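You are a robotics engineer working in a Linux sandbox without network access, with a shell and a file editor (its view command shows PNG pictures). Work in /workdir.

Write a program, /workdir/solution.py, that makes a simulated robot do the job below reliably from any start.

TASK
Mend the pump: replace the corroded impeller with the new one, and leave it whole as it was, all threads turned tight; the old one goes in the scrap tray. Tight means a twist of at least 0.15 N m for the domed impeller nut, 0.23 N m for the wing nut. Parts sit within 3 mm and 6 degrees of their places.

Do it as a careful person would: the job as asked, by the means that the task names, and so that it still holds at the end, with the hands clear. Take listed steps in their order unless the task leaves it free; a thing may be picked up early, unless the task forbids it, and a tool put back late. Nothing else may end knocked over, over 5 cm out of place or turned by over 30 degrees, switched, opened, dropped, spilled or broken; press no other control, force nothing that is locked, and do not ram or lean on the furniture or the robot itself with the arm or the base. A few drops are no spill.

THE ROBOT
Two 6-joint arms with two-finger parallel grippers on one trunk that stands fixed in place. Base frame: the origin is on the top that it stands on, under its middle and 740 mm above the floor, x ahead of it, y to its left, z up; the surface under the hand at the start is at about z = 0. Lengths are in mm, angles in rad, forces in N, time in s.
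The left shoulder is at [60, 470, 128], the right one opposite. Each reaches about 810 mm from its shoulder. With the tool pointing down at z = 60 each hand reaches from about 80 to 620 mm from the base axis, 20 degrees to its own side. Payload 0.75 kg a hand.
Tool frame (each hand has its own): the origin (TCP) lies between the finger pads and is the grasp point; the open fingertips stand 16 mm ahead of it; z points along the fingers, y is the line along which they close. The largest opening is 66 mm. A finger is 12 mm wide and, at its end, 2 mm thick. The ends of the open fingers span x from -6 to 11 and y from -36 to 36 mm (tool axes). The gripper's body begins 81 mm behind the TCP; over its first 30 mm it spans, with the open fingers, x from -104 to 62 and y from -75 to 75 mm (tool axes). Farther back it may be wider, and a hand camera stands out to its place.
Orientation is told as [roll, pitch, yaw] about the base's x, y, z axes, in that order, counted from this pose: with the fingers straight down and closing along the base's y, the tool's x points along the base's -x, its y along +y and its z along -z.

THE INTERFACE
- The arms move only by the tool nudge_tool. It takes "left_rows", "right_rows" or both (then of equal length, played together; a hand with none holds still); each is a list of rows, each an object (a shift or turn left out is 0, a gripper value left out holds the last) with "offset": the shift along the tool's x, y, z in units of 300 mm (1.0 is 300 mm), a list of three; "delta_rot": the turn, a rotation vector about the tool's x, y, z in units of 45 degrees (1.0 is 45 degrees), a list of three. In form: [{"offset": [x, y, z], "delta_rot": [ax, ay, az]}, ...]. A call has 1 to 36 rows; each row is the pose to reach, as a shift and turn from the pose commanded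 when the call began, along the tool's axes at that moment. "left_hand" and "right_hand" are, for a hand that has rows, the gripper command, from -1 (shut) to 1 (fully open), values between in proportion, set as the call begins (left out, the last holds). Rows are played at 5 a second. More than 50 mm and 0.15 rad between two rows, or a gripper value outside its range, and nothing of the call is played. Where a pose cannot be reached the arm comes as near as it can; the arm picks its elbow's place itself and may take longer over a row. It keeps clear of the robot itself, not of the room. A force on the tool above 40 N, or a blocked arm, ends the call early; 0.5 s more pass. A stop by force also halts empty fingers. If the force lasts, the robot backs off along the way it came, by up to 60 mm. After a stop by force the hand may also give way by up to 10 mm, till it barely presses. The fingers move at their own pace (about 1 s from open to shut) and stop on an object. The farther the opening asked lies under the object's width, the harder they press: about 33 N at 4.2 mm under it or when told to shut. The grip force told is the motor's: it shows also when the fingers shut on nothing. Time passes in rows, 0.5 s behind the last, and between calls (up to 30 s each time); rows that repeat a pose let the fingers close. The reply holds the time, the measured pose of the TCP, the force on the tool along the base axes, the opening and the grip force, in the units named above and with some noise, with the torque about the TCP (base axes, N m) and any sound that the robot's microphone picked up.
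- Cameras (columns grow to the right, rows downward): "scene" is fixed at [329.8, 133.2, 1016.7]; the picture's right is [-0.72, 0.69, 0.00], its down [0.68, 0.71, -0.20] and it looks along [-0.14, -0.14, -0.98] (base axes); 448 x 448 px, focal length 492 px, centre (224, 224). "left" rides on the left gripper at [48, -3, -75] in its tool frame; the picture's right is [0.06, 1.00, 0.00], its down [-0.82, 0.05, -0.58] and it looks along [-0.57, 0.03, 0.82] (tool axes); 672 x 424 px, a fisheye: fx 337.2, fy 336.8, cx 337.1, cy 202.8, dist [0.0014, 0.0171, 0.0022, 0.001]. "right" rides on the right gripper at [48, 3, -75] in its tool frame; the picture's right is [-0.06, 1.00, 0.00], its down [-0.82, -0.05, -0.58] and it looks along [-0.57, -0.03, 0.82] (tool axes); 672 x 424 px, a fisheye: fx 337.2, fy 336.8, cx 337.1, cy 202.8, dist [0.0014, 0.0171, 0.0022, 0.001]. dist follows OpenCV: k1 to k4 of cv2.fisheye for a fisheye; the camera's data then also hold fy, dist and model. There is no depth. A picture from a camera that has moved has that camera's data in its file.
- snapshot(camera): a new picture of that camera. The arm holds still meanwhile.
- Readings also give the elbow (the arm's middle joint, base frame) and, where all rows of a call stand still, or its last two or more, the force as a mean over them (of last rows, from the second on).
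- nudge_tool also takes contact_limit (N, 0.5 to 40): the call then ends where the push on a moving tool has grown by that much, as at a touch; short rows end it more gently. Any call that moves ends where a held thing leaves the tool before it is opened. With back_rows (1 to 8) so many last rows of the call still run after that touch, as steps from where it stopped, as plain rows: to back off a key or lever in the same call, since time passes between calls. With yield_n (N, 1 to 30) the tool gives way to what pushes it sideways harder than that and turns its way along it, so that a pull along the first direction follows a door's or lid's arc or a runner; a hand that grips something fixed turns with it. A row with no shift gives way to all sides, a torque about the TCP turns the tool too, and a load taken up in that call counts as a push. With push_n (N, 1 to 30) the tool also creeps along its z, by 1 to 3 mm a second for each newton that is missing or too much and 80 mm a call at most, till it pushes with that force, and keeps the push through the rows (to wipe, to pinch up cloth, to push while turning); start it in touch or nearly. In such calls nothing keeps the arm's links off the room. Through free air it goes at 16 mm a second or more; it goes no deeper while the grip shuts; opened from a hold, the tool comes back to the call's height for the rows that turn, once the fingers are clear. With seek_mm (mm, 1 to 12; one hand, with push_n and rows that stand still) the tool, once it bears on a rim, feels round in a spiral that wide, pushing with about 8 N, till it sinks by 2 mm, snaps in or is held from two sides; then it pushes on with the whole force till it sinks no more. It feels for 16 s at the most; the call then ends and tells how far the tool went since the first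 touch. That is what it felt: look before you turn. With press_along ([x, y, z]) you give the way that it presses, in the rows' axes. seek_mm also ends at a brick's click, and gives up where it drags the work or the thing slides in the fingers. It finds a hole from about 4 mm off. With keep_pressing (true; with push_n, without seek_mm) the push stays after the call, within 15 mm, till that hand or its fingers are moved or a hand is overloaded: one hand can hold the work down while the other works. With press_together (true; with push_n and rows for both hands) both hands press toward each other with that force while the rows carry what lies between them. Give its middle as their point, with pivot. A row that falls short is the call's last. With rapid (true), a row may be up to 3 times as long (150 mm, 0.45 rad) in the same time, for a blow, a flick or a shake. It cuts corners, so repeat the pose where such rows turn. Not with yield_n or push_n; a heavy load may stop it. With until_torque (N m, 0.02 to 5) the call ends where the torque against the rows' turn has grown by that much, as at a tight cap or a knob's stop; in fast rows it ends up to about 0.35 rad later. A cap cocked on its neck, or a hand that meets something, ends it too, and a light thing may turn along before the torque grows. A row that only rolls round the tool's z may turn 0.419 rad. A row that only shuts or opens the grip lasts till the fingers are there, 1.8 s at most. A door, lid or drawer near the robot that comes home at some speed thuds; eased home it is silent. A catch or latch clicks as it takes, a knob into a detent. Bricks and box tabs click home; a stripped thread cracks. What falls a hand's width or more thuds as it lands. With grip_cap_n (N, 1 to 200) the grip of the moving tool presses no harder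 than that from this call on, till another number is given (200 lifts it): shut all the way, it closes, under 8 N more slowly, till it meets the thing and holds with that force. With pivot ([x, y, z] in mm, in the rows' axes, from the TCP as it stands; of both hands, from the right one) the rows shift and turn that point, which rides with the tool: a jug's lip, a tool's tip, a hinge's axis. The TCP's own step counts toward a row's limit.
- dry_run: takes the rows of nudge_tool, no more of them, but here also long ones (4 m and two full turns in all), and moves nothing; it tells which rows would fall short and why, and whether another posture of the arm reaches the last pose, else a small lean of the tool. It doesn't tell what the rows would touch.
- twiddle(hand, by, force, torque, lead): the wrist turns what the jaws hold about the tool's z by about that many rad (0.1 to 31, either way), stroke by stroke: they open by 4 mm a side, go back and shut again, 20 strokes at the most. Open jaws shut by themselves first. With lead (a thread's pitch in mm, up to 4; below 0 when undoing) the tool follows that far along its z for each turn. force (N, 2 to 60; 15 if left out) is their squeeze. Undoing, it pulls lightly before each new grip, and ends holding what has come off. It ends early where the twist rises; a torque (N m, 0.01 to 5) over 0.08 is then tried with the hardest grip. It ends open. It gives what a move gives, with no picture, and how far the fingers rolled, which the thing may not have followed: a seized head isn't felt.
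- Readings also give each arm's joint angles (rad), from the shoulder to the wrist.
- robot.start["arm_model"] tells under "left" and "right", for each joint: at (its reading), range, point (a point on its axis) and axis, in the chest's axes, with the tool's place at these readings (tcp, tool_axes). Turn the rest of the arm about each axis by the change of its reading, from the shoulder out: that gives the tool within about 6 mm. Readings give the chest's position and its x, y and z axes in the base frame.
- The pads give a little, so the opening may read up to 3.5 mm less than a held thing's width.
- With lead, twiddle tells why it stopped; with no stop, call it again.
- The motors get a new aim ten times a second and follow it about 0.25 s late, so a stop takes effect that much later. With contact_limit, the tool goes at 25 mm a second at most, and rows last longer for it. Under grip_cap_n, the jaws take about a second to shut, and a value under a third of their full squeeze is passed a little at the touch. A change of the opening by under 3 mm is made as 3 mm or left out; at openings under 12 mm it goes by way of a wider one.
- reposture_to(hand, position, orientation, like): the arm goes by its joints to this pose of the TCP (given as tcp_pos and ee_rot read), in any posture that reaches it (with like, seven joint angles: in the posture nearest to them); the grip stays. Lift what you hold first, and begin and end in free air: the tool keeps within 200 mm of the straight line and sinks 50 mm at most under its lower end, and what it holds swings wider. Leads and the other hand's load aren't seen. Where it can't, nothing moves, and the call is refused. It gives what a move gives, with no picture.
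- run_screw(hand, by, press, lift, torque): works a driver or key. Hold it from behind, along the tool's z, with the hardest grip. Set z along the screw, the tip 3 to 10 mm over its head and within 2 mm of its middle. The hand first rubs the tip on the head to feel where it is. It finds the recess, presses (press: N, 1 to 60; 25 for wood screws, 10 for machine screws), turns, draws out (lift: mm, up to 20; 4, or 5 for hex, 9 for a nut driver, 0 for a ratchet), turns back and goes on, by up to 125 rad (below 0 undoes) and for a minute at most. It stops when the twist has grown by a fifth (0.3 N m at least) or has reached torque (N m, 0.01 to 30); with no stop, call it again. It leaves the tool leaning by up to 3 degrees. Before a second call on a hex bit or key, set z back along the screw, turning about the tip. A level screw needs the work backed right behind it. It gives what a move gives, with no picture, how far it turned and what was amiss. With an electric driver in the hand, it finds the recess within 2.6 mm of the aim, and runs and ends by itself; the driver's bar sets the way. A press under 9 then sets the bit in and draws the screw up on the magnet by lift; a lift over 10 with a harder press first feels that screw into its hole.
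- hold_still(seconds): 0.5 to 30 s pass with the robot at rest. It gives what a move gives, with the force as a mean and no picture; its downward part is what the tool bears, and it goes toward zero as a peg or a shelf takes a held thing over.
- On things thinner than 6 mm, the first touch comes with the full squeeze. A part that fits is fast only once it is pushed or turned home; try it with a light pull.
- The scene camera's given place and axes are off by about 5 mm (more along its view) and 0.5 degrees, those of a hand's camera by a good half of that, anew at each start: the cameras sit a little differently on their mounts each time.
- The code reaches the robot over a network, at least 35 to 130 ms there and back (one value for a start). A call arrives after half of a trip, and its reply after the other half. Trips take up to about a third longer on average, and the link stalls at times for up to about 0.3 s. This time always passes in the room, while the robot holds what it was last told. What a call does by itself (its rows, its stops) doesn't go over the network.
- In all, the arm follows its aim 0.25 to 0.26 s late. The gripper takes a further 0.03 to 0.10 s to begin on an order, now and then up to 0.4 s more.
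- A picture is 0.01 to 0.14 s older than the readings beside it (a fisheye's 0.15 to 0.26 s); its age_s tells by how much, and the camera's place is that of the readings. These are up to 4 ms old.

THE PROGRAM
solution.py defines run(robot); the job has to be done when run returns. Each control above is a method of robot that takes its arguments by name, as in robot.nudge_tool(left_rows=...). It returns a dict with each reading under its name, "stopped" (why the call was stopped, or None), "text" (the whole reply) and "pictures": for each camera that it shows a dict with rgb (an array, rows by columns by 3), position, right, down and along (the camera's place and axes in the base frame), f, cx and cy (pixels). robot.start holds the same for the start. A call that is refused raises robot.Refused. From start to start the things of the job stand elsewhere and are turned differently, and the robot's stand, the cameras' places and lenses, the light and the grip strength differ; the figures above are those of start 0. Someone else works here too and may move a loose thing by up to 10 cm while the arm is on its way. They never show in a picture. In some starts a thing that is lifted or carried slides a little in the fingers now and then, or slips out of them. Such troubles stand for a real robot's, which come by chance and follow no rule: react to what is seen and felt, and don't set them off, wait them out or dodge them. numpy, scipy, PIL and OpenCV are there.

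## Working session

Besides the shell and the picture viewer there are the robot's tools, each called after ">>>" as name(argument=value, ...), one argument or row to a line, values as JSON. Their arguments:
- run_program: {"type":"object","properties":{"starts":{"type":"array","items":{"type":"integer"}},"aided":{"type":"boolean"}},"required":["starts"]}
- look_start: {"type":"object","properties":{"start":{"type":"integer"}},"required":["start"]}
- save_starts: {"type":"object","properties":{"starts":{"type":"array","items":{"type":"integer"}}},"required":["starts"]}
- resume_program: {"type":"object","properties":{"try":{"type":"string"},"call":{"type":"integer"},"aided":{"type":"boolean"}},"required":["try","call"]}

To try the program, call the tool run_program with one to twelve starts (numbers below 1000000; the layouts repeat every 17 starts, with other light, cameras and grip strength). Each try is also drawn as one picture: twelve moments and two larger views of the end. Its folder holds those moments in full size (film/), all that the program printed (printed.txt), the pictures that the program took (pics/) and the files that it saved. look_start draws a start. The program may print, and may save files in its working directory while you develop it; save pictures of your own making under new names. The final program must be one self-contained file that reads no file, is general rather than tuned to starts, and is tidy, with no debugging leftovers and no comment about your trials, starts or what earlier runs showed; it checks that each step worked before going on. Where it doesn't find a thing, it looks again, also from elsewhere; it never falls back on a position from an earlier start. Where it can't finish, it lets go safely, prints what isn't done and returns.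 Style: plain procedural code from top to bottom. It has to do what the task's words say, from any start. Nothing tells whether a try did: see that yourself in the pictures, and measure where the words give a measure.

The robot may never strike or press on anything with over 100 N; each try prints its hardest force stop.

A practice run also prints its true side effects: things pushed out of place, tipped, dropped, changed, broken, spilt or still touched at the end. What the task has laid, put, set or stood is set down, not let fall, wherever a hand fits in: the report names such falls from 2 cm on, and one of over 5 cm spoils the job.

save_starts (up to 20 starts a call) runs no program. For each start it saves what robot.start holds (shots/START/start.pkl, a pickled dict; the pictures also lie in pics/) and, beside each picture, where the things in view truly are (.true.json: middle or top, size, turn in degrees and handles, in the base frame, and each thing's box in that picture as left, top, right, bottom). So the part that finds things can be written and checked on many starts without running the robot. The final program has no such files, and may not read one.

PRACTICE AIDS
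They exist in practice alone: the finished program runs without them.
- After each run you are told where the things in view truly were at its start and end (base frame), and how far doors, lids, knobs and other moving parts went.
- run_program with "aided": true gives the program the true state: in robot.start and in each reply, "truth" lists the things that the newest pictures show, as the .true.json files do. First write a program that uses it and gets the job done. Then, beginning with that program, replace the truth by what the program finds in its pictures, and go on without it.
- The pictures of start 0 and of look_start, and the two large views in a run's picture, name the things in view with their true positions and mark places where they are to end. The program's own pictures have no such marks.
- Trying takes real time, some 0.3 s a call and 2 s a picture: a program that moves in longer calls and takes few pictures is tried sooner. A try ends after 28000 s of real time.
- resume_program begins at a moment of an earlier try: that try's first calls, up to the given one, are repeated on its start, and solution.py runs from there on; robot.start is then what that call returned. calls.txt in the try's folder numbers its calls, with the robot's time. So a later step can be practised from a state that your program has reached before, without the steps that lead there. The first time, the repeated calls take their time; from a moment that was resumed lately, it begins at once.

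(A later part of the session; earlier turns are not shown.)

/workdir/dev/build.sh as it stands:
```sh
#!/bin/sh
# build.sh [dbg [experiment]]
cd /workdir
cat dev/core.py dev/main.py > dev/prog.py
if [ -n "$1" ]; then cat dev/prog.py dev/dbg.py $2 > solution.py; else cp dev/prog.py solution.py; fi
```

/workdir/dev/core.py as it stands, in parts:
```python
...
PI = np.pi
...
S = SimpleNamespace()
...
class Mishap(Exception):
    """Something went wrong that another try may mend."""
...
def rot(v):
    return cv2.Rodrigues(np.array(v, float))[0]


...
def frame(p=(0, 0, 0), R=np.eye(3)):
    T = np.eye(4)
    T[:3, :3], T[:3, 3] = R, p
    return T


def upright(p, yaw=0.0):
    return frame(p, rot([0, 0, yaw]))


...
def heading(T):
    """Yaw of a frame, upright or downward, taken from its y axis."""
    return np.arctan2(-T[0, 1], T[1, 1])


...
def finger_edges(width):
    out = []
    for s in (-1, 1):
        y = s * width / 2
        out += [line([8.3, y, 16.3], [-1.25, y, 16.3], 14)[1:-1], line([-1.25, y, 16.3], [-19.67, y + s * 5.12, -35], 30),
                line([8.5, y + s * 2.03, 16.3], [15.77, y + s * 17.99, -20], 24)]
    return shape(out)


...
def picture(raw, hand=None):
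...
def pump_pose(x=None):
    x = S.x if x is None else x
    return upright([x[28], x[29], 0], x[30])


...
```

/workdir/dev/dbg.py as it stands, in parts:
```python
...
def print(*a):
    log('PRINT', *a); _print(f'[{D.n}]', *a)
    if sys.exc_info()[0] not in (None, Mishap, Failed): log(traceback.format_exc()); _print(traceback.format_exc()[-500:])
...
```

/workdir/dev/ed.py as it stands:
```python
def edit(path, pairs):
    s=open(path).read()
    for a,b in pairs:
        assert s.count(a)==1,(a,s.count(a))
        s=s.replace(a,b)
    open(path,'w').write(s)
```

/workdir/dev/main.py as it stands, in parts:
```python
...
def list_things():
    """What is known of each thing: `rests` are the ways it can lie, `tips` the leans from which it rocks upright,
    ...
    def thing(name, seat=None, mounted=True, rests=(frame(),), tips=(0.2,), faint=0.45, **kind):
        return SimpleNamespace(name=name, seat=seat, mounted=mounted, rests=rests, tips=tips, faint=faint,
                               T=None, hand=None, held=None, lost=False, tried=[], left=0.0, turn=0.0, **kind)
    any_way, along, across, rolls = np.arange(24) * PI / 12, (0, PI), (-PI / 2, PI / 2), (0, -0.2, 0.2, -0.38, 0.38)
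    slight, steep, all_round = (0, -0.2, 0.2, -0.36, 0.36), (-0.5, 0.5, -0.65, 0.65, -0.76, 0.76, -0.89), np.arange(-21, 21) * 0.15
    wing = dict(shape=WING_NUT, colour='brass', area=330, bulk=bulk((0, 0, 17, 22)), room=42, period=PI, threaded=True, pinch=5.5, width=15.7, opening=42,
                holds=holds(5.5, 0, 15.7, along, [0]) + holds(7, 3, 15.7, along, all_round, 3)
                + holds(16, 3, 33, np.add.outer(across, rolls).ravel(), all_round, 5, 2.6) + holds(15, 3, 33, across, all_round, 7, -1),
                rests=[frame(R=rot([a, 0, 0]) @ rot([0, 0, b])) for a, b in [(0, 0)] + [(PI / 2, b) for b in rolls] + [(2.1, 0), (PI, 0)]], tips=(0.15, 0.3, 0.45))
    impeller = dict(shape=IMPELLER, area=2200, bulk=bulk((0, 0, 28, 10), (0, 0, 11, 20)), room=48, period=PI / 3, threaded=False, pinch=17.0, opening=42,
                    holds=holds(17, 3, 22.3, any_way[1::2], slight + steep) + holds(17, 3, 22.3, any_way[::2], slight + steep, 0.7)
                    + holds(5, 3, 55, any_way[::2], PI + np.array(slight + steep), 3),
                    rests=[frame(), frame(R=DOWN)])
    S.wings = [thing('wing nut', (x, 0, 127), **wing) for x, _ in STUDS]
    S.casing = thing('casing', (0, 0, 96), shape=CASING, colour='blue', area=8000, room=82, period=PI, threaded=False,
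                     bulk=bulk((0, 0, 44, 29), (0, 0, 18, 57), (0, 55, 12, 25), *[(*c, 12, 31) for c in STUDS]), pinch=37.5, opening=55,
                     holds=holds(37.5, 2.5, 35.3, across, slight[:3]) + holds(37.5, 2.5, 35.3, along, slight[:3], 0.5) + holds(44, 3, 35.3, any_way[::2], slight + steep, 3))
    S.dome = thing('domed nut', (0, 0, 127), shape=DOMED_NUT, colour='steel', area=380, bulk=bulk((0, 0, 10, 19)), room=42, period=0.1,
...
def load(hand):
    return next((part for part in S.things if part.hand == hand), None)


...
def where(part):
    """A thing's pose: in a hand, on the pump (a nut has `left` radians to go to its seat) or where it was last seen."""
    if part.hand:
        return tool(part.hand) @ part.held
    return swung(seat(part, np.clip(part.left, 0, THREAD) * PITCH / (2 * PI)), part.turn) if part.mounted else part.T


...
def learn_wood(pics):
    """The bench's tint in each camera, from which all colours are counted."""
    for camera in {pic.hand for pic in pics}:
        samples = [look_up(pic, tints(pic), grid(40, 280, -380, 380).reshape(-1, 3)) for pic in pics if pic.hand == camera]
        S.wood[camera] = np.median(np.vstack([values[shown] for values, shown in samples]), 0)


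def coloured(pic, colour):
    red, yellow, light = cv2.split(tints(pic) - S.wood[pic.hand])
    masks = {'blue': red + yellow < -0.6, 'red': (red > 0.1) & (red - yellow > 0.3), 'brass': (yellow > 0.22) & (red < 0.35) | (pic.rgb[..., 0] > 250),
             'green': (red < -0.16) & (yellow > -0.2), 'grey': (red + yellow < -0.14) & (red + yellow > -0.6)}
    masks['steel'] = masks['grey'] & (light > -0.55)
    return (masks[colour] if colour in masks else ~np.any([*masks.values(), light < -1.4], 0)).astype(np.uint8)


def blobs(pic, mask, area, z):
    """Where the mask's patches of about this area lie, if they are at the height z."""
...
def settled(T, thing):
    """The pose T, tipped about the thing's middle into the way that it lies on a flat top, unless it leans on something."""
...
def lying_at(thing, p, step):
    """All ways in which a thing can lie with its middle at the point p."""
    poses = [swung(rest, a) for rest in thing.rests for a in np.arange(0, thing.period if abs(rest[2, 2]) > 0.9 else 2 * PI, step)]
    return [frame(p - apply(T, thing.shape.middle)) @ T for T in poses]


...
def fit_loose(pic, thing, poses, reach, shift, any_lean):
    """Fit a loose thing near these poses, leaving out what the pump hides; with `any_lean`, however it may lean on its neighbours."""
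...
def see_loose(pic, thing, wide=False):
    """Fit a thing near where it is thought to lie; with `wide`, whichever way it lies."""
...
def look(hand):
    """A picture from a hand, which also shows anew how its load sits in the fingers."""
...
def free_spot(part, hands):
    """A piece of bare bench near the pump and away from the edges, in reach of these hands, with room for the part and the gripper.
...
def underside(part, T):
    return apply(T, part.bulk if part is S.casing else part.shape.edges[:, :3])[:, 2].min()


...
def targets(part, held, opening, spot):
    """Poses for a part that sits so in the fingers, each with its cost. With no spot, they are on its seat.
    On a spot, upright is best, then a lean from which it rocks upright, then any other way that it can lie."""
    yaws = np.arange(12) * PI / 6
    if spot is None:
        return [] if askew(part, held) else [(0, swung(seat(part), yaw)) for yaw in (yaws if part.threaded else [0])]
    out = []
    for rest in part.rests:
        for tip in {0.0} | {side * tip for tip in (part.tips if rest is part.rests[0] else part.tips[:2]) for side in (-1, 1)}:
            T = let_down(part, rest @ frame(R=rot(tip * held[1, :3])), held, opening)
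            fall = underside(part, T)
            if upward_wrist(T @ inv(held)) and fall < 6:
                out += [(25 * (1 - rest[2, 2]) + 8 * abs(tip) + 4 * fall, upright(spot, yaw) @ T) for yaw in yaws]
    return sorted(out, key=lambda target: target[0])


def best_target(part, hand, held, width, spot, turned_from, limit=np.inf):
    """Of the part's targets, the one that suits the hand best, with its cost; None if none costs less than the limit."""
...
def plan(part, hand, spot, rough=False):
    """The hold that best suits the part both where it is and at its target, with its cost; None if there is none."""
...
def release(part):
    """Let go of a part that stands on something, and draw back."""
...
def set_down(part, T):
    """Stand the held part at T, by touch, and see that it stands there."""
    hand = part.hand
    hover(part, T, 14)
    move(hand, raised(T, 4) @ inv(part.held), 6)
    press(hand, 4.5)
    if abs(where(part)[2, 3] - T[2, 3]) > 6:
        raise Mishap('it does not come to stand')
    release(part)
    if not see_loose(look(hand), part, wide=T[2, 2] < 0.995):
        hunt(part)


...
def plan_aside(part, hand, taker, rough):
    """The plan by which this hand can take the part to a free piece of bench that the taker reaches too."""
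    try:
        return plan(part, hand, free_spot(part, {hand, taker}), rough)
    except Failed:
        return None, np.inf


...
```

View /tmp/a.png

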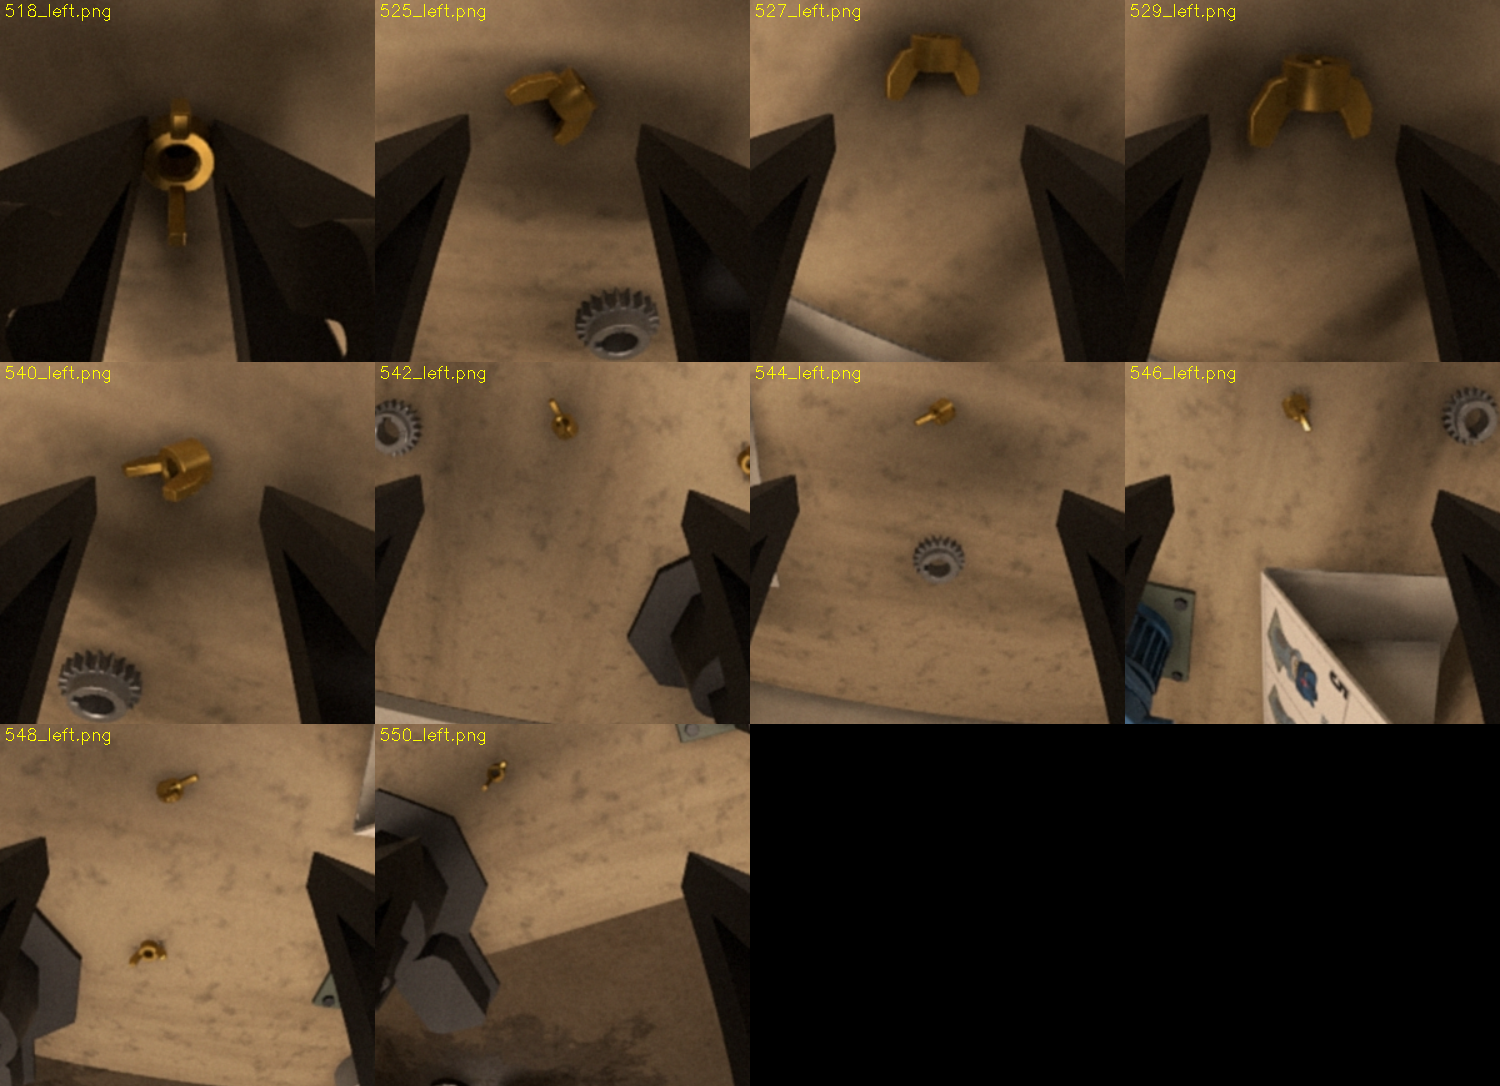

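View /tmp/b.png

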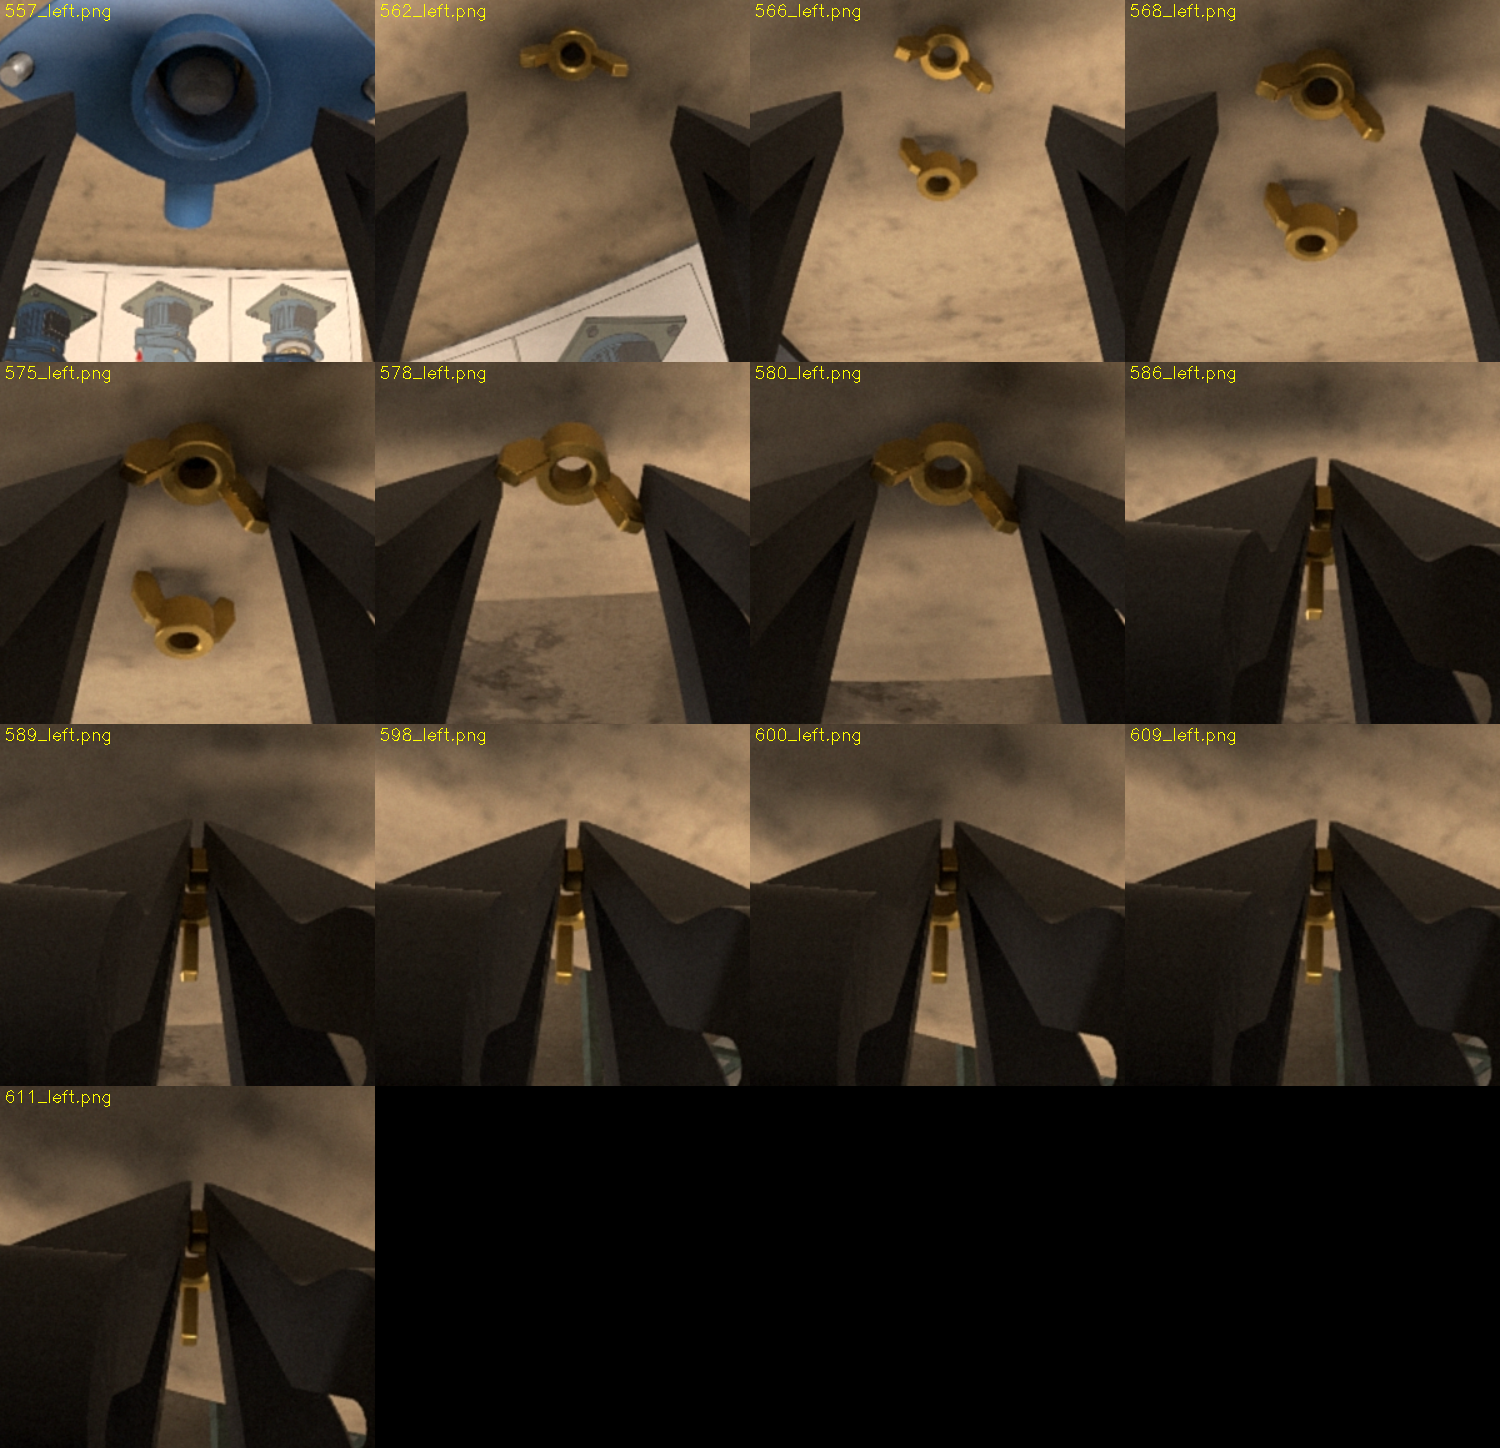

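```bash
cd /workdir/dev; cat > e110.py <<'E'
from ed import edit
edit('main.py', [("""                rests=[frame(R=rot([a, 0, 0]) @ rot([0, 0, b])) for a, b in [(0, 0)] + [(PI / 2, b) for b in rolls] + [(2.1, 0), (PI, 0)]], tips=(0.15, 0.3, 0.45))
""", """                rests=[frame(R=rot([a, 0, 0]) @ rot([0, 0, b])) for a, b in [(0, 0), *[(PI / 2, b) for b in rolls], (2.1, 0), (PI, 0), (0.97, PI / 2)]],
                tips=(0.15, 0.3, 0.45))
"""),
("""    \"\"\"Stand the held part at T, by touch, and see that it stands there.\"\"\"
""", """    \"\"\"Stand the held part at T, by touch, and see that it stands there. How low a nut hangs by its wings is known only roughly.\"\"\"
"""),
("""    if abs(where(part)[2, 3] - T[2, 3]) > 6:
        raise Mishap('it does not come to stand')
    release(part)
    if not see_loose(look(hand), part, wide=T[2, 2] < 0.995):
""", """    too_high = where(part)[2, 3] - T[2, 3]
    if not -25 < too_high < (16 if S.arms[hand].grip < 6 else 6):
        S.clutter = np.vstack([S.clutter, [*T[:2, 3], 0]])
        raise Mishap('it does not come to stand')
    release(part)
    if abs(too_high) > 6 or not see_loose(look(hand), part, wide=T[2, 2] < 0.995):
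""")])
E
python3 e110.py; ./build.sh; grep -n "^def picture" -A22 core.py; grep -n "^def place_camera" -A14 core.py; grep -n "^def snapshot" -A10 core.py; cat > s100.py <<'E'
from o2 import *
import time, json
def st(run,n):
    f=open(f'/workdir/runs/{run}/states.pkl','rb')
    while True:
        k,step,s=pickle.load(f)
        if k==n: return s
def txt(T): return f'{T[:3,3].round()} yaw {np.degrees(heading(T)):.0f} lean {np.degrees(np.arccos(T[2,2])):.0f}'
S.dice=np.random.default_rng(0); list_things(); rests=S.wings[0].rests
import glob
run=[r for r in sorted(glob.glob('/workdir/runs/105_start*')) if int(r.split('start')[1])%17==15 or int(r.split('start')[1])%17 in (1,3,4,5,6,7,8)][0]
f=open(run+'/states.pkl','rb')
while True:
    k,step,s=pickle.load(f)
    if step==9: break
vars(S).update(s); S.berth=178; print(run, pump_pose()[:2,3])
for w in S.wings: w.rests=rests
nut=S.wings[0]; S.wings[1].T=upright([128,309,0],-1); S.now={'left_width':42}
def pic_of(n):
    d=json.load(open(f'/workdir/runs/109_start1001/pics/{n}_left.json')); d['rgb']=cv2.imread(f'/workdir/runs/109_start1001/pics/{n}_left.png')[:,:,::-1].copy()
    p=picture(d); p.hand='left'; p.blocks=[]; p.pose=p.told; return p
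for n in (540,542,544,546,548,525):
    p=pic_of(n); learn_wood([pic_of(k) for k in (542,544,546,548)])
    B=blobs(p,coloured(p,'brass'),330,12); b=min(B,key=lambda b:norm(b[:2]-[277,319]))
    for name,rs in (('old',rests[:-1]),('new',rests)):
        nut.rests=rs; t=time.time(); fit=fit_loose(p,nut,lying_at(nut,b,0.18),52 if n in (540,525) else 12,4,True)
        print(n,name,b.round(),round(fit.score,2),fit.count,txt(fit.pose),'|',txt(settled(fit.pose,nut)),round(time.time()-t,1))
for yaw in (0,1,2.3,4,5.2):
    T=upright([0,0,0],yaw)@rests[-1]; nut.T=frame([277,319,-underside(nut,T)])@T
    h,c=plan(nut,'left',None); print('seat',c)
    h,c=plan_aside(nut,'left','left',False); spot=free_spot(nut,['left'])
    tg=best_target(nut,'left',inv(h.T),h.width,spot,0)[0]
    print(round(c,1),txt(nut.T@h.T),h.width,'->',txt(tg),txt(tg@h.T))
E
timeout 100 python3 s100.py
```

```text
241:def picture(raw, hand=None):
242-    pic = SimpleNamespace(rgb=np.asarray(raw['rgb']), hand=hand, centre=np.array([raw['cx'], raw['cy']]),
243-                          blocks=[], grain=None, tints=None)
244-    pic.f = np.array([raw['f'], raw.get('fy', raw['f'])])
245-    pic.dist = np.r_[np.array(raw['dist'])[::-1], 1.0] if 'dist' in raw else None
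246-    pic.pose = pic.told = frame(raw['position'], squared(np.array([raw['right'], raw['down'], raw['along']]).T))
247-    pic.tones = cv2.GaussianBlur(16 * np.sqrt(pic.rgb.astype(np.float32) + 4), (0, 0), 0.7)
248-    if hand:
249-        pic.q, pic.width = S.arms[hand].q, S.now[hand + '_width']
250-        place_camera(pic)
251-    return pic
252-
253-
254-def place_camera(pic):
255-    """Give a hand's picture its camera pose by the present calibration."""
256-    pic.pose = camera_pose(pic, S.x)
257-    pic.mount = mount(pic.hand, S.x)
258-    pic.tool = pic.pose @ inv(pic.mount)
259-    pic.blocks = moved_solids(inv(pic.mount), finger_solids(pic.width))
260-
261-
262-def snapshot(camera):
263-    raw = S.robot.snapshot(camera=camera)['pictures'][camera]
254:def place_camera(pic):
255-    """Give a hand's picture its camera pose by the present calibration."""
256-    pic.pose = camera_pose(pic, S.x)
257-    pic.mount = mount(pic.hand, S.x)
258-    pic.tool = pic.pose @ inv(pic.mount)
259-    pic.blocks = moved_solids(inv(pic.mount), finger_solids(pic.width))
260-
261-
262-def snapshot(camera):
263-    raw = S.robot.snapshot(camera=camera)['pictures'][camera]
264-    return picture(raw, camera if camera in HANDS else None)
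265-
266-
267-def outline(eye, thing):
268-    """A thing's edges, with the flanks of its round posts as the eye sees them."""
262:def snapshot(camera):
263-    raw = S.robot.snapshot(camera=camera)['pictures'][camera]
264-    return picture(raw, camera if camera in HANDS else None)
265-
266-
267-def outline(eye, thing):
268-    """A thing's edges, with the flanks of its round posts as the eye sees them."""
269-    parts = [thing.edges]
270-    for x, y, r, z0, z1 in thing.posts:
271-        d = eye[:2] - [x, y]
272-        if norm(d) > 1.3 * r:
/workdir/runs/105_start447 [165.57  70.75]
540 old [276. 322.  12.] 0.34 185 [270. 324.  16.] yaw -88 lean 121 | [270. 324.  16.] yaw -87 lean 120 3.4
540 new [276. 322.  12.] 0.73 176 [272. 328.   5.] yaw 131 lean 56 | [272. 328.   5.] yaw 131 lean 56 3.0
542 old [276. 323.  12.] 0.56 166 [274. 323.  23.] yaw -48 lean 179 | [274. 324.  23.] yaw -48 lean 180 2.0
542 new [276. 323.  12.] 0.73 181 [270. 330.   6.] yaw 133 lean 55 | [270. 329.   6.] yaw 133 lean 56 2.1
544 old [274. 322.  12.] 0.51 169 [273. 324.   2.] yaw 121 lean 1 | [273. 324.   2.] yaw 121 lean 0 2.3
544 new [274. 322.  12.] 0.7 188 [270. 328.   5.] yaw 130 lean 56 | [270. 328.   5.] yaw 130 lean 56 2.5
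546 old [273. 324.  12.] 0.46 173 [271. 325.   2.] yaw 140 lean 0 | [271. 325.   2.] yaw 140 lean 0 1.7
546 new [273. 324.  12.] 0.7 173 [269. 327.   5.] yaw 131 lean 56 | [269. 327.   5.] yaw 131 lean 56 1.8
548 old [275. 323.  12.] 0.57 171 [275. 326.  22.] yaw -55 lean 179 | [275. 326.  22.] yaw -55 lean 180 2.0
548 new [275. 323.  12.] 0.7 198 [269. 329.   6.] yaw 132 lean 55 | [269. 329.   6.] yaw 132 lean 56 1.8
525 old [278. 315.  12.] 0.6 172 [274. 324.   9.] yaw -49 lean 90 | [274. 324.   9.] yaw -50 lean 90 2.6
525 new [278. 315.  12.] 0.6 172 [274. 324.   9.] yaw -49 lean 90 | [274. 324.   9.] yaw -50 lean 90 2.3
seat 7.620235565494717
5.5 [277. 304.  21.] yaw -90 lean 150 15.7 -> [ 60. 230.   0.] yaw 150 lean 0 [ 57. 232.  20.] yaw -30 lean 154
seat inf
8.0 [285. 314.  24.] yaw -33 lean 176 15.7 -> [ 59. 231.   1.] yaw 150 lean 9 [ 54. 234.  20.] yaw -30 lean 137
seat inf
5.6 [288. 329.  21.] yaw 42 lean 150 15.7 -> [ 60. 230.   0.] yaw 150 lean 0 [ 57. 232.  20.] yaw -30 lean 154
seat inf
7.0 [271. 324.  24.] yaw -41 lean 159 15.7 -> [ 60. 230.   0.] yaw 30 lean 0 [ 69. 235.  16.] yaw 30 lean 146
seat 7.406764310176307
5.5 [267. 313.  23.] yaw 28 lean 142 15.7 -> [ 60. 230.   0.] yaw -0 lean 0 [ 67. 230.  19.] yaw -0 lean 163
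```

```bash
cd /workdir/dev; cat > e111.py <<'E'
from ed import edit
edit('main.py', [("""then any other way that it can lie.\"\"\"
""", """then any way that it lies flat.\"\"\"
"""), ("""    out = []
    for rest in part.rests:
        for tip in""", """    out = []
    for rest in [rest for rest in part.rests if not 0.1 < rest[2, 2] < 0.9]:
        for tip in""")])
E
python3 e111.py; ./build.sh; timeout 60 python3 s99.py | tail -4; cp core.py core_110.py; cp main.py main_110.py; cd ..; python3 -m py_compile solution.py; grep -n "pickle\|[^_]open(\|truth\|#" solution.py | cut -c1-150
```

```text
(180, -380) -40 8.1 [ 186. -373.   23.] yaw 50 lean 34 room 20.0 0.7
(230, -338) 65 0.9 [ 230. -338.   19.] yaw 65 lean 0 room 47.0 0.1
[  70. -200.    0.] [  66. -200.    4.] yaw 180 lean 26 [ 3.12  0.26 15.08]
[  70. -200.    2.] yaw -92 lean 1 [  70. -197.   17.] yaw 88 lean 0
29:# ---------------------------------------------------------------- poses
107:# ---------------------------------------------------------------- shapes
108:# An outline is an array of points with their tangents; a solid is a set of bounding planes.
208:# ---------------------------------------------------------------- pictures
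385:# ---------------------------------------------------------------- the arms
386:# S.x holds, for each arm, six joint offsets, two sags and six errors of the camera's mount; then the pump's x, y and yaw.
656:# ---------------------------------------------------------------- the parts
657:# The pump's frame: origin on the bench under the shaft, x along the studs, y toward the outlet.
790:# ---------------------------------------------------------------- seeing
964:    """Whether a thing at T would be sunk in the bench, or is in truth the pump's own steel or seal, which look much like the parts."""
1052:# ---------------------------------------------------------------- room to move
1271:# ---------------------------------------------------------------- looking for things
1417:# ---------------------------------------------------------------- picking and placing
1746:# ---------------------------------------------------------------- threads
1875:# ---------------------------------------------------------------- the job
```

>>> run_program(
  starts=[1012,1013,1014,1015,1016,1017,1018,1019,1020,1021,1022,1023],
)

```text
start 1012: the program ran to its end; ended at 1253 s after 641 calls; force stops 0; side effects: none; picture: runs/110_start1012/film.png
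truly, at the start (base frame, mm): new impeller middle [295.0, -5.0, 10.0], turned 155.0 degrees; blue pump casing middle [128.0, -70.0, 125.0], turned 90.0 degrees; domed impeller nut middle [140.0, -70.0, 136.0], turned 90.0 degrees; wing nut middle [140.0, -128.0, 138.0], turned 90.0 degrees; wing nut middle [140.0, -12.0, 138.0], turned 90.0 degrees; scrap top [112.0, 166.0, 4.0], turned 59.0 degrees; scrap tray middle [112.0, 166.0, 16.0], turned 59.0 degrees
truly, at the end (base frame, mm): shaft seal middle [140.0, -69.0, 103.0], turned 91.0 degrees; blue pump casing middle [129.0, -70.0, 125.0], turned 90.0 degrees; domed impeller nut middle [140.0, -70.0, 136.0], turned -110.0 degrees; wing nut middle [140.0, -128.0, 138.0], turned -69.0 degrees; wing nut middle [140.0, -12.0, 138.0], turned -53.0 degrees; corroded impeller middle [117.0, 173.0, 14.0], turned 149.0 degrees; scrap top [113.0, 165.0, 4.0], turned 59.0 degrees; scrap tray middle [113.0, 165.0, 16.0], turned 59.0 degrees
Mishap: the wing nut has slipped out of the fingers.
The pump is mended.

start 1013: the program ran to its end; ended at 1238 s after 664 calls; force stops 0; side effects: none; picture: runs/110_start1013/film.png
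truly, at the start (base frame, mm): new impeller middle [119.0, 232.0, 10.0], turned 122.0 degrees; blue pump casing middle [172.0, 70.0, 125.0], turned -90.0 degrees; domed impeller nut middle [160.0, 70.0, 136.0], turned -90.0 degrees; wing nut middle [160.0, 128.0, 138.0], turned -90.0 degrees; wing nut middle [160.0, 12.0, 138.0], turned -90.0 degrees; corroded impeller middle [160.0, 70.0, 117.0], turned -90.0 degrees; scrap top [84.0, -279.0, 4.0], turned -77.0 degrees; pump leaflet middle [460.0, 41.0, 133.0], turned -86.0 degrees; twenty tooth gear middle [400.0, 350.0, 10.0], turned -82.0 degrees
truly, at the end (base frame, mm): blue pump casing middle [171.0, 70.0, 125.0], turned -90.0 degrees; domed impeller nut middle [160.0, 70.0, 136.0], turned -85.0 degrees; wing nut middle [160.0, 128.0, 138.0], turned 12.0 degrees; wing nut middle [160.0, 12.0, 138.0], turned 153.0 degrees; corroded impeller middle [83.0, -276.0, 14.0], turned -1.0 degrees; scrap top [83.0, -278.0, 4.0], turned -77.0 degrees; twenty tooth gear middle [400.0, 350.0, 10.0], turned -82.0 degrees; scrap tray middle [83.0, -278.0, 16.0], turned -77.0 degrees
Mishap: the corroded impeller has slipped out of the fingers.
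The pump is mended.

start 1014: the program ran to its end; ended at 1325 s after 738 calls; force stops 0; side effects: none; picture: runs/110_start1014/film.png
truly, at the start (base frame, mm): new impeller middle [279.0, 10.0, 10.0], turned -32.0 degrees; blue pump casing middle [128.0, -20.0, 125.0], turned 90.0 degrees; domed impeller nut middle [140.0, -20.0, 136.0], turned 90.0 degrees; wing nut middle [140.0, -78.0, 138.0], turned 90.0 degrees; wing nut middle [140.0, 38.0, 138.0], turned 90.0 degrees; corroded impeller middle [140.0, -20.0, 117.0], turned 90.0 degrees; scrap top [170.0, 187.0, 4.0], turned 66.0 degrees; scrap tray middle [170.0, 187.0, 16.0], turned 66.0 degrees
truly, at the end (base frame, mm): blue pump casing middle [128.0, -20.0, 125.0], turned 90.0 degrees; domed impeller nut middle [140.0, -20.0, 136.0], turned -9.0 degrees; wing nut middle [140.0, -78.0, 138.0], turned -48.0 degrees; wing nut middle [140.0, 38.0, 138.0], turned -68.0 degrees; corroded impeller middle [175.0, 186.0, 14.0], turned 119.0 degrees; scrap top [170.0, 187.0, 4.0], turned 66.0 degrees; scrap tray middle [170.0, 187.0, 16.0], turned 66.0 degrees
Mishap: the domed nut is not where it was.
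The pump is mended.

start 1015: the program ran to its end; ended at 1220 s after 669 calls; force stops 0; side effects: none; picture: runs/110_start1015/film.png
truly, at the start (base frame, mm): new impeller middle [282.0, 258.0, 10.0], turned 14.0 degrees; blue pump casing middle [128.0, -20.0, 125.0], turned 90.0 degrees; domed impeller nut middle [140.0, -20.0, 136.0], turned 90.0 degrees; wing nut middle [140.0, -78.0, 138.0], turned 90.0 degrees; wing nut middle [140.0, 38.0, 138.0], turned 90.0 degrees; corroded impeller middle [140.0, -20.0, 117.0], turned 90.0 degrees; scrap top [115.0, 173.0, 4.0], turned 130.0 degrees; scrap tray middle [115.0, 173.0, 16.0], turned 130.0 degrees
truly, at the end (base frame, mm): new impeller middle [140.0, -20.0, 117.0], turned 88.0 degrees; blue pump casing middle [128.0, -19.0, 125.0], turned 90.0 degrees; domed impeller nut middle [140.0, -20.0, 136.0], turned 100.0 degrees; wing nut middle [140.0, -78.0, 138.0], turned -70.0 degrees; wing nut middle [140.0, 38.0, 138.0], turned -55.0 degrees; corroded impeller middle [115.0, 167.0, 14.0], turned 90.0 degrees; scrap top [115.0, 173.0, 4.0], turned 130.0 degrees; scrap tray middle [115.0, 173.0, 16.0], turned 130.0 degrees
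The pump is mended.

start 1016: the program ran to its end; ended at 1218 s after 664 calls; force stops 0; side effects: none; picture: runs/110_start1016/film.png
truly, at the start (base frame, mm): new impeller middle [174.0, 224.0, 10.0], turned 54.0 degrees; blue pump casing middle [172.0, 70.0, 125.0], turned -90.0 degrees; domed impeller nut middle [160.0, 70.0, 136.0], turned -90.0 degrees; wing nut middle [160.0, 128.0, 138.0], turned -90.0 degrees; wing nut middle [160.0, 12.0, 138.0], turned -90.0 degrees; corroded impeller middle [160.0, 70.0, 117.0], turned -90.0 degrees; scrap top [167.0, -306.0, 4.0], turned -62.0 degrees; pump leaflet middle [430.0, 74.0, 133.0], turned -106.0 degrees; scrap tray middle [167.0, -306.0, 16.0], turned -62.0 degrees; twenty tooth gear middle [400.0, 350.0, 10.0], turned -82.0 degrees
truly, at the end (base frame, mm): blue pump casing middle [171.0, 70.0, 125.0], turned -90.0 degrees; domed impeller nut middle [160.0, 70.0, 136.0], turned -33.0 degrees; wing nut middle [160.0, 128.0, 138.0], turned 22.0 degrees; wing nut middle [160.0, 12.0, 138.0], turned 6.0 degrees; corroded impeller middle [163.0, -309.0, 14.0], turned 2.0 degrees; scrap top [167.0, -306.0, 4.0], turned -62.0 degrees; twenty tooth gear middle [400.0, 350.0, 10.0], turned -82.0 degrees; scrap tray middle [167.0, -306.0, 16.0], turned -62.0 degrees; pump leaflet middle [430.0, 74.0, 133.0], turned -106.0 degrees
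The pump is mended.

start 1017: the program ran to its end; ended at 1332 s after 726 calls; force stops 0; side effects: none; picture: runs/110_start1017/film.png
truly, at the start (base frame, mm): new impeller middle [77.0, -154.0, 10.0], turned -30.0 degrees; blue pump casing middle [172.0, -30.0, 125.0], turned -90.0 degrees; domed impeller nut middle [160.0, -30.0, 136.0], turned -90.0 degrees; wing nut middle [160.0, 28.0, 138.0], turned -90.0 degrees; wing nut middle [160.0, -88.0, 138.0], turned -90.0 degrees; scrap top [138.0, -304.0, 4.0], turned -110.0 degrees; scrap tray middle [138.0, -304.0, 16.0], turned -110.0 degrees; twenty tooth gear middle [400.0, 250.0, 10.0], turned -82.0 degrees
truly, at the end (base frame, mm): new impeller middle [160.0, -30.0, 117.0], turned -92.0 degrees; blue pump casing middle [172.0, -29.0, 125.0], turned -90.0 degrees; domed impeller nut middle [160.0, -30.0, 136.0], turned -49.0 degrees; wing nut middle [160.0, 28.0, 138.0], turned -66.0 degrees; wing nut middle [160.0, -88.0, 138.0], turned 172.0 degrees; corroded impeller middle [145.0, -311.0, 14.0], turned -91.0 degrees; scrap top [138.0, -304.0, 4.0], turned -110.0 degrees; twenty tooth gear middle [400.0, 250.0, 10.0], turned -82.0 degrees; scrap tray middle [138.0, -304.0, 16.0], turned -110.0 degrees; pump leaflet middle [476.0, -115.0, 133.0], turned -79.0 degrees
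The pump is mended.

start 1018: the program ran to its end; ended at 1237 s after 688 calls; force stops 0; side effects: none; picture: runs/110_start1018/film.png
truly, at the start (base frame, mm): new impeller middle [197.0, -77.0, 10.0], turned 7.0 degrees; blue pump casing middle [172.0, 70.0, 125.0], turned -90.0 degrees; domed impeller nut middle [160.0, 70.0, 136.0], turned -90.0 degrees; wing nut middle [160.0, 128.0, 138.0], turned -90.0 degrees; wing nut middle [160.0, 12.0, 138.0], turned -90.0 degrees; scrap top [50.0, -182.0, 4.0], turned -29.0 degrees; pump leaflet middle [410.0, -13.0, 133.0], turned -80.0 degrees; twenty tooth gear middle [400.0, 350.0, 10.0], turned -82.0 degrees; scrap tray middle [50.0, -182.0, 16.0], turned -29.0 degrees
truly, at the end (base frame, mm): blue pump casing middle [172.0, 69.0, 125.0], turned -90.0 degrees; domed impeller nut middle [160.0, 70.0, 136.0], turned 108.0 degrees; wing nut middle [160.0, 128.0, 138.0], turned -159.0 degrees; wing nut middle [160.0, 12.0, 138.0], turned 37.0 degrees; corroded impeller middle [48.0, -174.0, 14.0], turned -121.0 degrees; scrap top [50.0, -182.0, 4.0], turned -29.0 degrees; twenty tooth gear middle [400.0, 350.0, 10.0], turned -82.0 degrees
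Mishap: the domed nut is not where it was.
The pump is mended.

start 1019: the program ran to its end; ended at 1250 s after 701 calls; force stops 0; side effects: none; picture: runs/110_start1019/film.png
truly, at the start (base frame, mm): new impeller middle [162.0, 134.0, 10.0], turned 163.0 degrees; blue pump casing middle [78.0, -70.0, 125.0], turned 90.0 degrees; wing nut middle [90.0, -128.0, 138.0], turned 90.0 degrees; wing nut middle [90.0, -12.0, 138.0], turned 90.0 degrees; scrap top [11.0, 268.0, 4.0], turned 83.0 degrees; scrap tray middle [11.0, 268.0, 16.0], turned 83.0 degrees
truly, at the end (base frame, mm): new impeller middle [90.0, -70.0, 117.0], turned 87.0 degrees; blue pump casing middle [78.0, -70.0, 125.0], turned 89.0 degrees; wing nut middle [90.0, -128.0, 138.0], turned -37.0 degrees; wing nut middle [90.0, -12.0, 138.0], turned 113.0 degrees; corroded impeller middle [21.0, 267.0, 14.0], turned 151.0 degrees; scrap top [11.0, 267.0, 4.0], turned 83.0 degrees; scrap tray middle [11.0, 267.0, 16.0], turned 83.0 degrees
Mishap: the wing nut has slipped out of the fingers.
The pump is mended.

start 1020: the program ran to its end; ended at 1217 s after 692 calls; force stops 0; side effects: none; picture: runs/110_start1020/film.png
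truly, at the start (base frame, mm): new impeller middle [273.0, -111.0, 10.0], turned -17.0 degrees; blue pump casing middle [128.0, -70.0, 125.0], turned 90.0 degrees; domed impeller nut middle [140.0, -70.0, 136.0], turned 90.0 degrees; wing nut middle [140.0, -128.0, 138.0], turned 90.0 degrees; wing nut middle [140.0, -12.0, 138.0], turned 90.0 degrees; scrap top [191.0, 166.0, 4.0], turned 168.0 degrees
truly, at the end (base frame, mm): shaft seal middle [140.0, -70.0, 103.0], turned 95.0 degrees; blue pump casing middle [129.0, -71.0, 125.0], turned 90.0 degrees; domed impeller nut middle [140.0, -70.0, 136.0], turned -129.0 degrees; wing nut middle [140.0, -128.0, 138.0], turned -77.0 degrees; wing nut middle [140.0, -12.0, 138.0], turned -68.0 degrees; corroded impeller middle [196.0, 166.0, 14.0], turned 60.0 degrees; scrap top [191.0, 166.0, 4.0], turned 168.0 degrees; scrap tray middle [191.0, 166.0, 16.0], turned 168.0 degrees
The pump is mended.

start 1021: the program ran to its end; ended at 1305 s after 673 calls; force stops 0; side effects: none; picture: runs/110_start1021/film.png
truly, at the start (base frame, mm): new impeller middle [209.0, -68.0, 10.0], turned 82.0 degrees; blue pump casing middle [171.0, 70.0, 125.0], turned -90.0 degrees; domed impeller nut middle [160.0, 70.0, 136.0], turned -90.0 degrees; wing nut middle [160.0, 128.0, 138.0], turned -90.0 degrees; wing nut middle [160.0, 12.0, 138.0], turned -90.0 degrees; corroded impeller middle [160.0, 70.0, 117.0], turned -90.0 degrees; scrap top [262.0, -269.0, 4.0], turned -115.0 degrees; pump leaflet middle [464.0, 76.0, 133.0], turned -100.0 degrees; scrap tray middle [262.0, -269.0, 16.0], turned -115.0 degrees; twenty tooth gear middle [400.0, 350.0, 10.0], turned -82.0 degrees
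truly, at the end (base frame, mm): blue pump casing middle [172.0, 70.0, 125.0], turned -90.0 degrees; domed impeller nut middle [160.0, 70.0, 136.0], turned -53.0 degrees; wing nut middle [160.0, 128.0, 138.0], turned -19.0 degrees; wing nut middle [160.0, 12.0, 138.0], turned 21.0 degrees; corroded impeller middle [265.0, -269.0, 14.0], turned -179.0 degrees; scrap top [262.0, -269.0, 4.0], turned -115.0 degrees; twenty tooth gear middle [400.0, 350.0, 10.0], turned -82.0 degrees; scrap tray middle [262.0, -269.0, 16.0], turned -115.0 degrees; pump leaflet middle [464.0, 76.0, 133.0], turned -100.0 degrees
Mishap: the wing nut has slipped out of the fingers.
Mishap: the wing nut lies otherwise than it seemed.
The pump is mended.

start 1022: the program ran to its end; ended at 1251 s after 711 calls; force stops 1, the hardest at 40 N; side effects: none; picture: runs/110_start1022/film.png
truly, at the start (base frame, mm): new impeller middle [239.0, 283.0, 10.0], turned 107.0 degrees; blue pump casing middle [128.0, -20.0, 125.0], turned 90.0 degrees; domed impeller nut middle [140.0, -20.0, 136.0], turned 90.0 degrees; wing nut middle [140.0, -78.0, 138.0], turned 90.0 degrees; wing nut middle [140.0, 38.0, 138.0], turned 90.0 degrees; scrap top [67.0, 224.0, 4.0], turned 106.0 degrees; scrap tray middle [67.0, 224.0, 16.0], turned 106.0 degrees
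truly, at the end (base frame, mm): new impeller middle [140.0, -20.0, 117.0], turned 89.0 degrees; blue pump casing middle [129.0, -20.0, 125.0], turned 90.0 degrees; domed impeller nut middle [140.0, -20.0, 136.0], turned -153.0 degrees; wing nut middle [140.0, -78.0, 138.0], turned -60.0 degrees; wing nut middle [140.0, 38.0, 138.0], turned -66.0 degrees; corroded impeller middle [73.0, 225.0, 14.0], turned 33.0 degrees; scrap top [67.0, 223.0, 4.0], turned 106.0 degrees; scrap tray middle [67.0, 223.0, 16.0], turned 106.0 degrees
Mishap: stopped in row 3 (right hand): the force on the tool passed its limit at 40 N (the readings are from after the stop); the commanded pose is now the measured one.
Mishap: the wing nut is not where it was.
The pump is mended.

start 1023: the program ran to its end; ended at 1314 s after 698 calls; force stops 0; side effects: none; picture: runs/110_start1023/film.png
truly, at the start (base frame, mm): new impeller middle [39.0, -188.0, 10.0], turned 55.0 degrees; blue pump casing middle [171.0, 70.0, 125.0], turned -90.0 degrees; domed impeller nut middle [160.0, 70.0, 136.0], turned -90.0 degrees; wing nut middle [160.0, 128.0, 138.0], turned -90.0 degrees; wing nut middle [160.0, 12.0, 138.0], turned -90.0 degrees; corroded impeller middle [160.0, 70.0, 117.0], turned -90.0 degrees; scrap top [220.0, -208.0, 4.0], turned -98.0 degrees; pump leaflet middle [447.0, -51.0, 133.0], turned -79.0 degrees; scrap tray middle [220.0, -208.0, 16.0], turned -98.0 degrees; twenty tooth gear middle [400.0, 350.0, 10.0], turned -82.0 degrees
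truly, at the end (base frame, mm): blue pump casing middle [171.0, 69.0, 125.0], turned -90.0 degrees; domed impeller nut middle [160.0, 70.0, 136.0], turned 72.0 degrees; wing nut middle [160.0, 128.0, 138.0], turned -144.0 degrees; wing nut middle [160.0, 12.0, 138.0], turned -159.0 degrees; corroded impeller middle [221.0, -210.0, 14.0], turned -178.0 degrees; scrap top [220.0, -208.0, 4.0], turned -98.0 degrees; twenty tooth gear middle [400.0, 350.0, 10.0], turned -82.0 degrees; scrap tray middle [220.0, -208.0, 16.0], turned -98.0 degrees; pump leaflet middle [447.0, -51.0, 133.0], turned -79.0 degrees
Mishap: the wing nut has slipped out of the fingers.
The pump is mended.
```

```bash
cd /workdir/runs; cat > /tmp/sheet2.py <<'E'
import glob,cv2,numpy as np,os
rows=[]
for k in range(1012,1024):
    fs=sorted(glob.glob(f'110_start{k}/pics/*.png')); n=[int(os.path.basename(f)[:3]) for f in fs]
    after=[fs[i+1] for i in range(len(fs)-1) if n[i+1]-n[i]>=32][-3:]
    ims=[]
    for f in after:
        im=cv2.resize(cv2.imread(f)[0:300,187:487],(200,200)); cv2.putText(im,f'{k} '+os.path.basename(f)[:3],(4,14),0,0.5,(0,255,255),1); ims.append(im)
    im=cv2.resize(cv2.imread([f for f in fs if 'scene' in f][-1])[40:400,44:404],(200,200),interpolation=cv2.INTER_AREA); ims.append(im)
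    rows.append(np.hstack(ims))
cv2.imwrite('/tmp/c.png',np.hstack([np.vstack(rows[:6]),np.vstack(rows[6:])]))
E
python3 /tmp/sheet2.py; grep -l "may not be tight" 110_start*/printed.txt; grep -n -i "stop\|force" 110_start1022/calls.txt | head; cmp /workdir/solution.py <(cat /workdir/dev/core_110.py /workdir/dev/main_110.py) && echo same; head -28 /workdir/solution.py
```

```text
same
"""Mend the pump: swap the corroded impeller for the new one and close the pump again."""
from itertools import groupby
from types import SimpleNamespace

import cv2
import numpy as np
from numpy.linalg import inv, norm
from scipy.ndimage import distance_transform_edt
from scipy.spatial import ConvexHull, cKDTree
from scipy.spatial.transform import Rotation

PI = np.pi
HANDS = ('left', 'right')
DOWN = np.diag([-1.0, 1.0, -1.0])
O = (0, 0)
JOINTS = [0, 1, 3, 4, 5, 6]
FRICTION = np.array([4.2, 8.0, 8.0, 3.0, 2.5, 4.0]) * 1e-3
S = SimpleNamespace()


class Failed(Exception):
    """A step that could not be done."""


class Mishap(Exception):
    """Something went wrong that another try may mend."""
```

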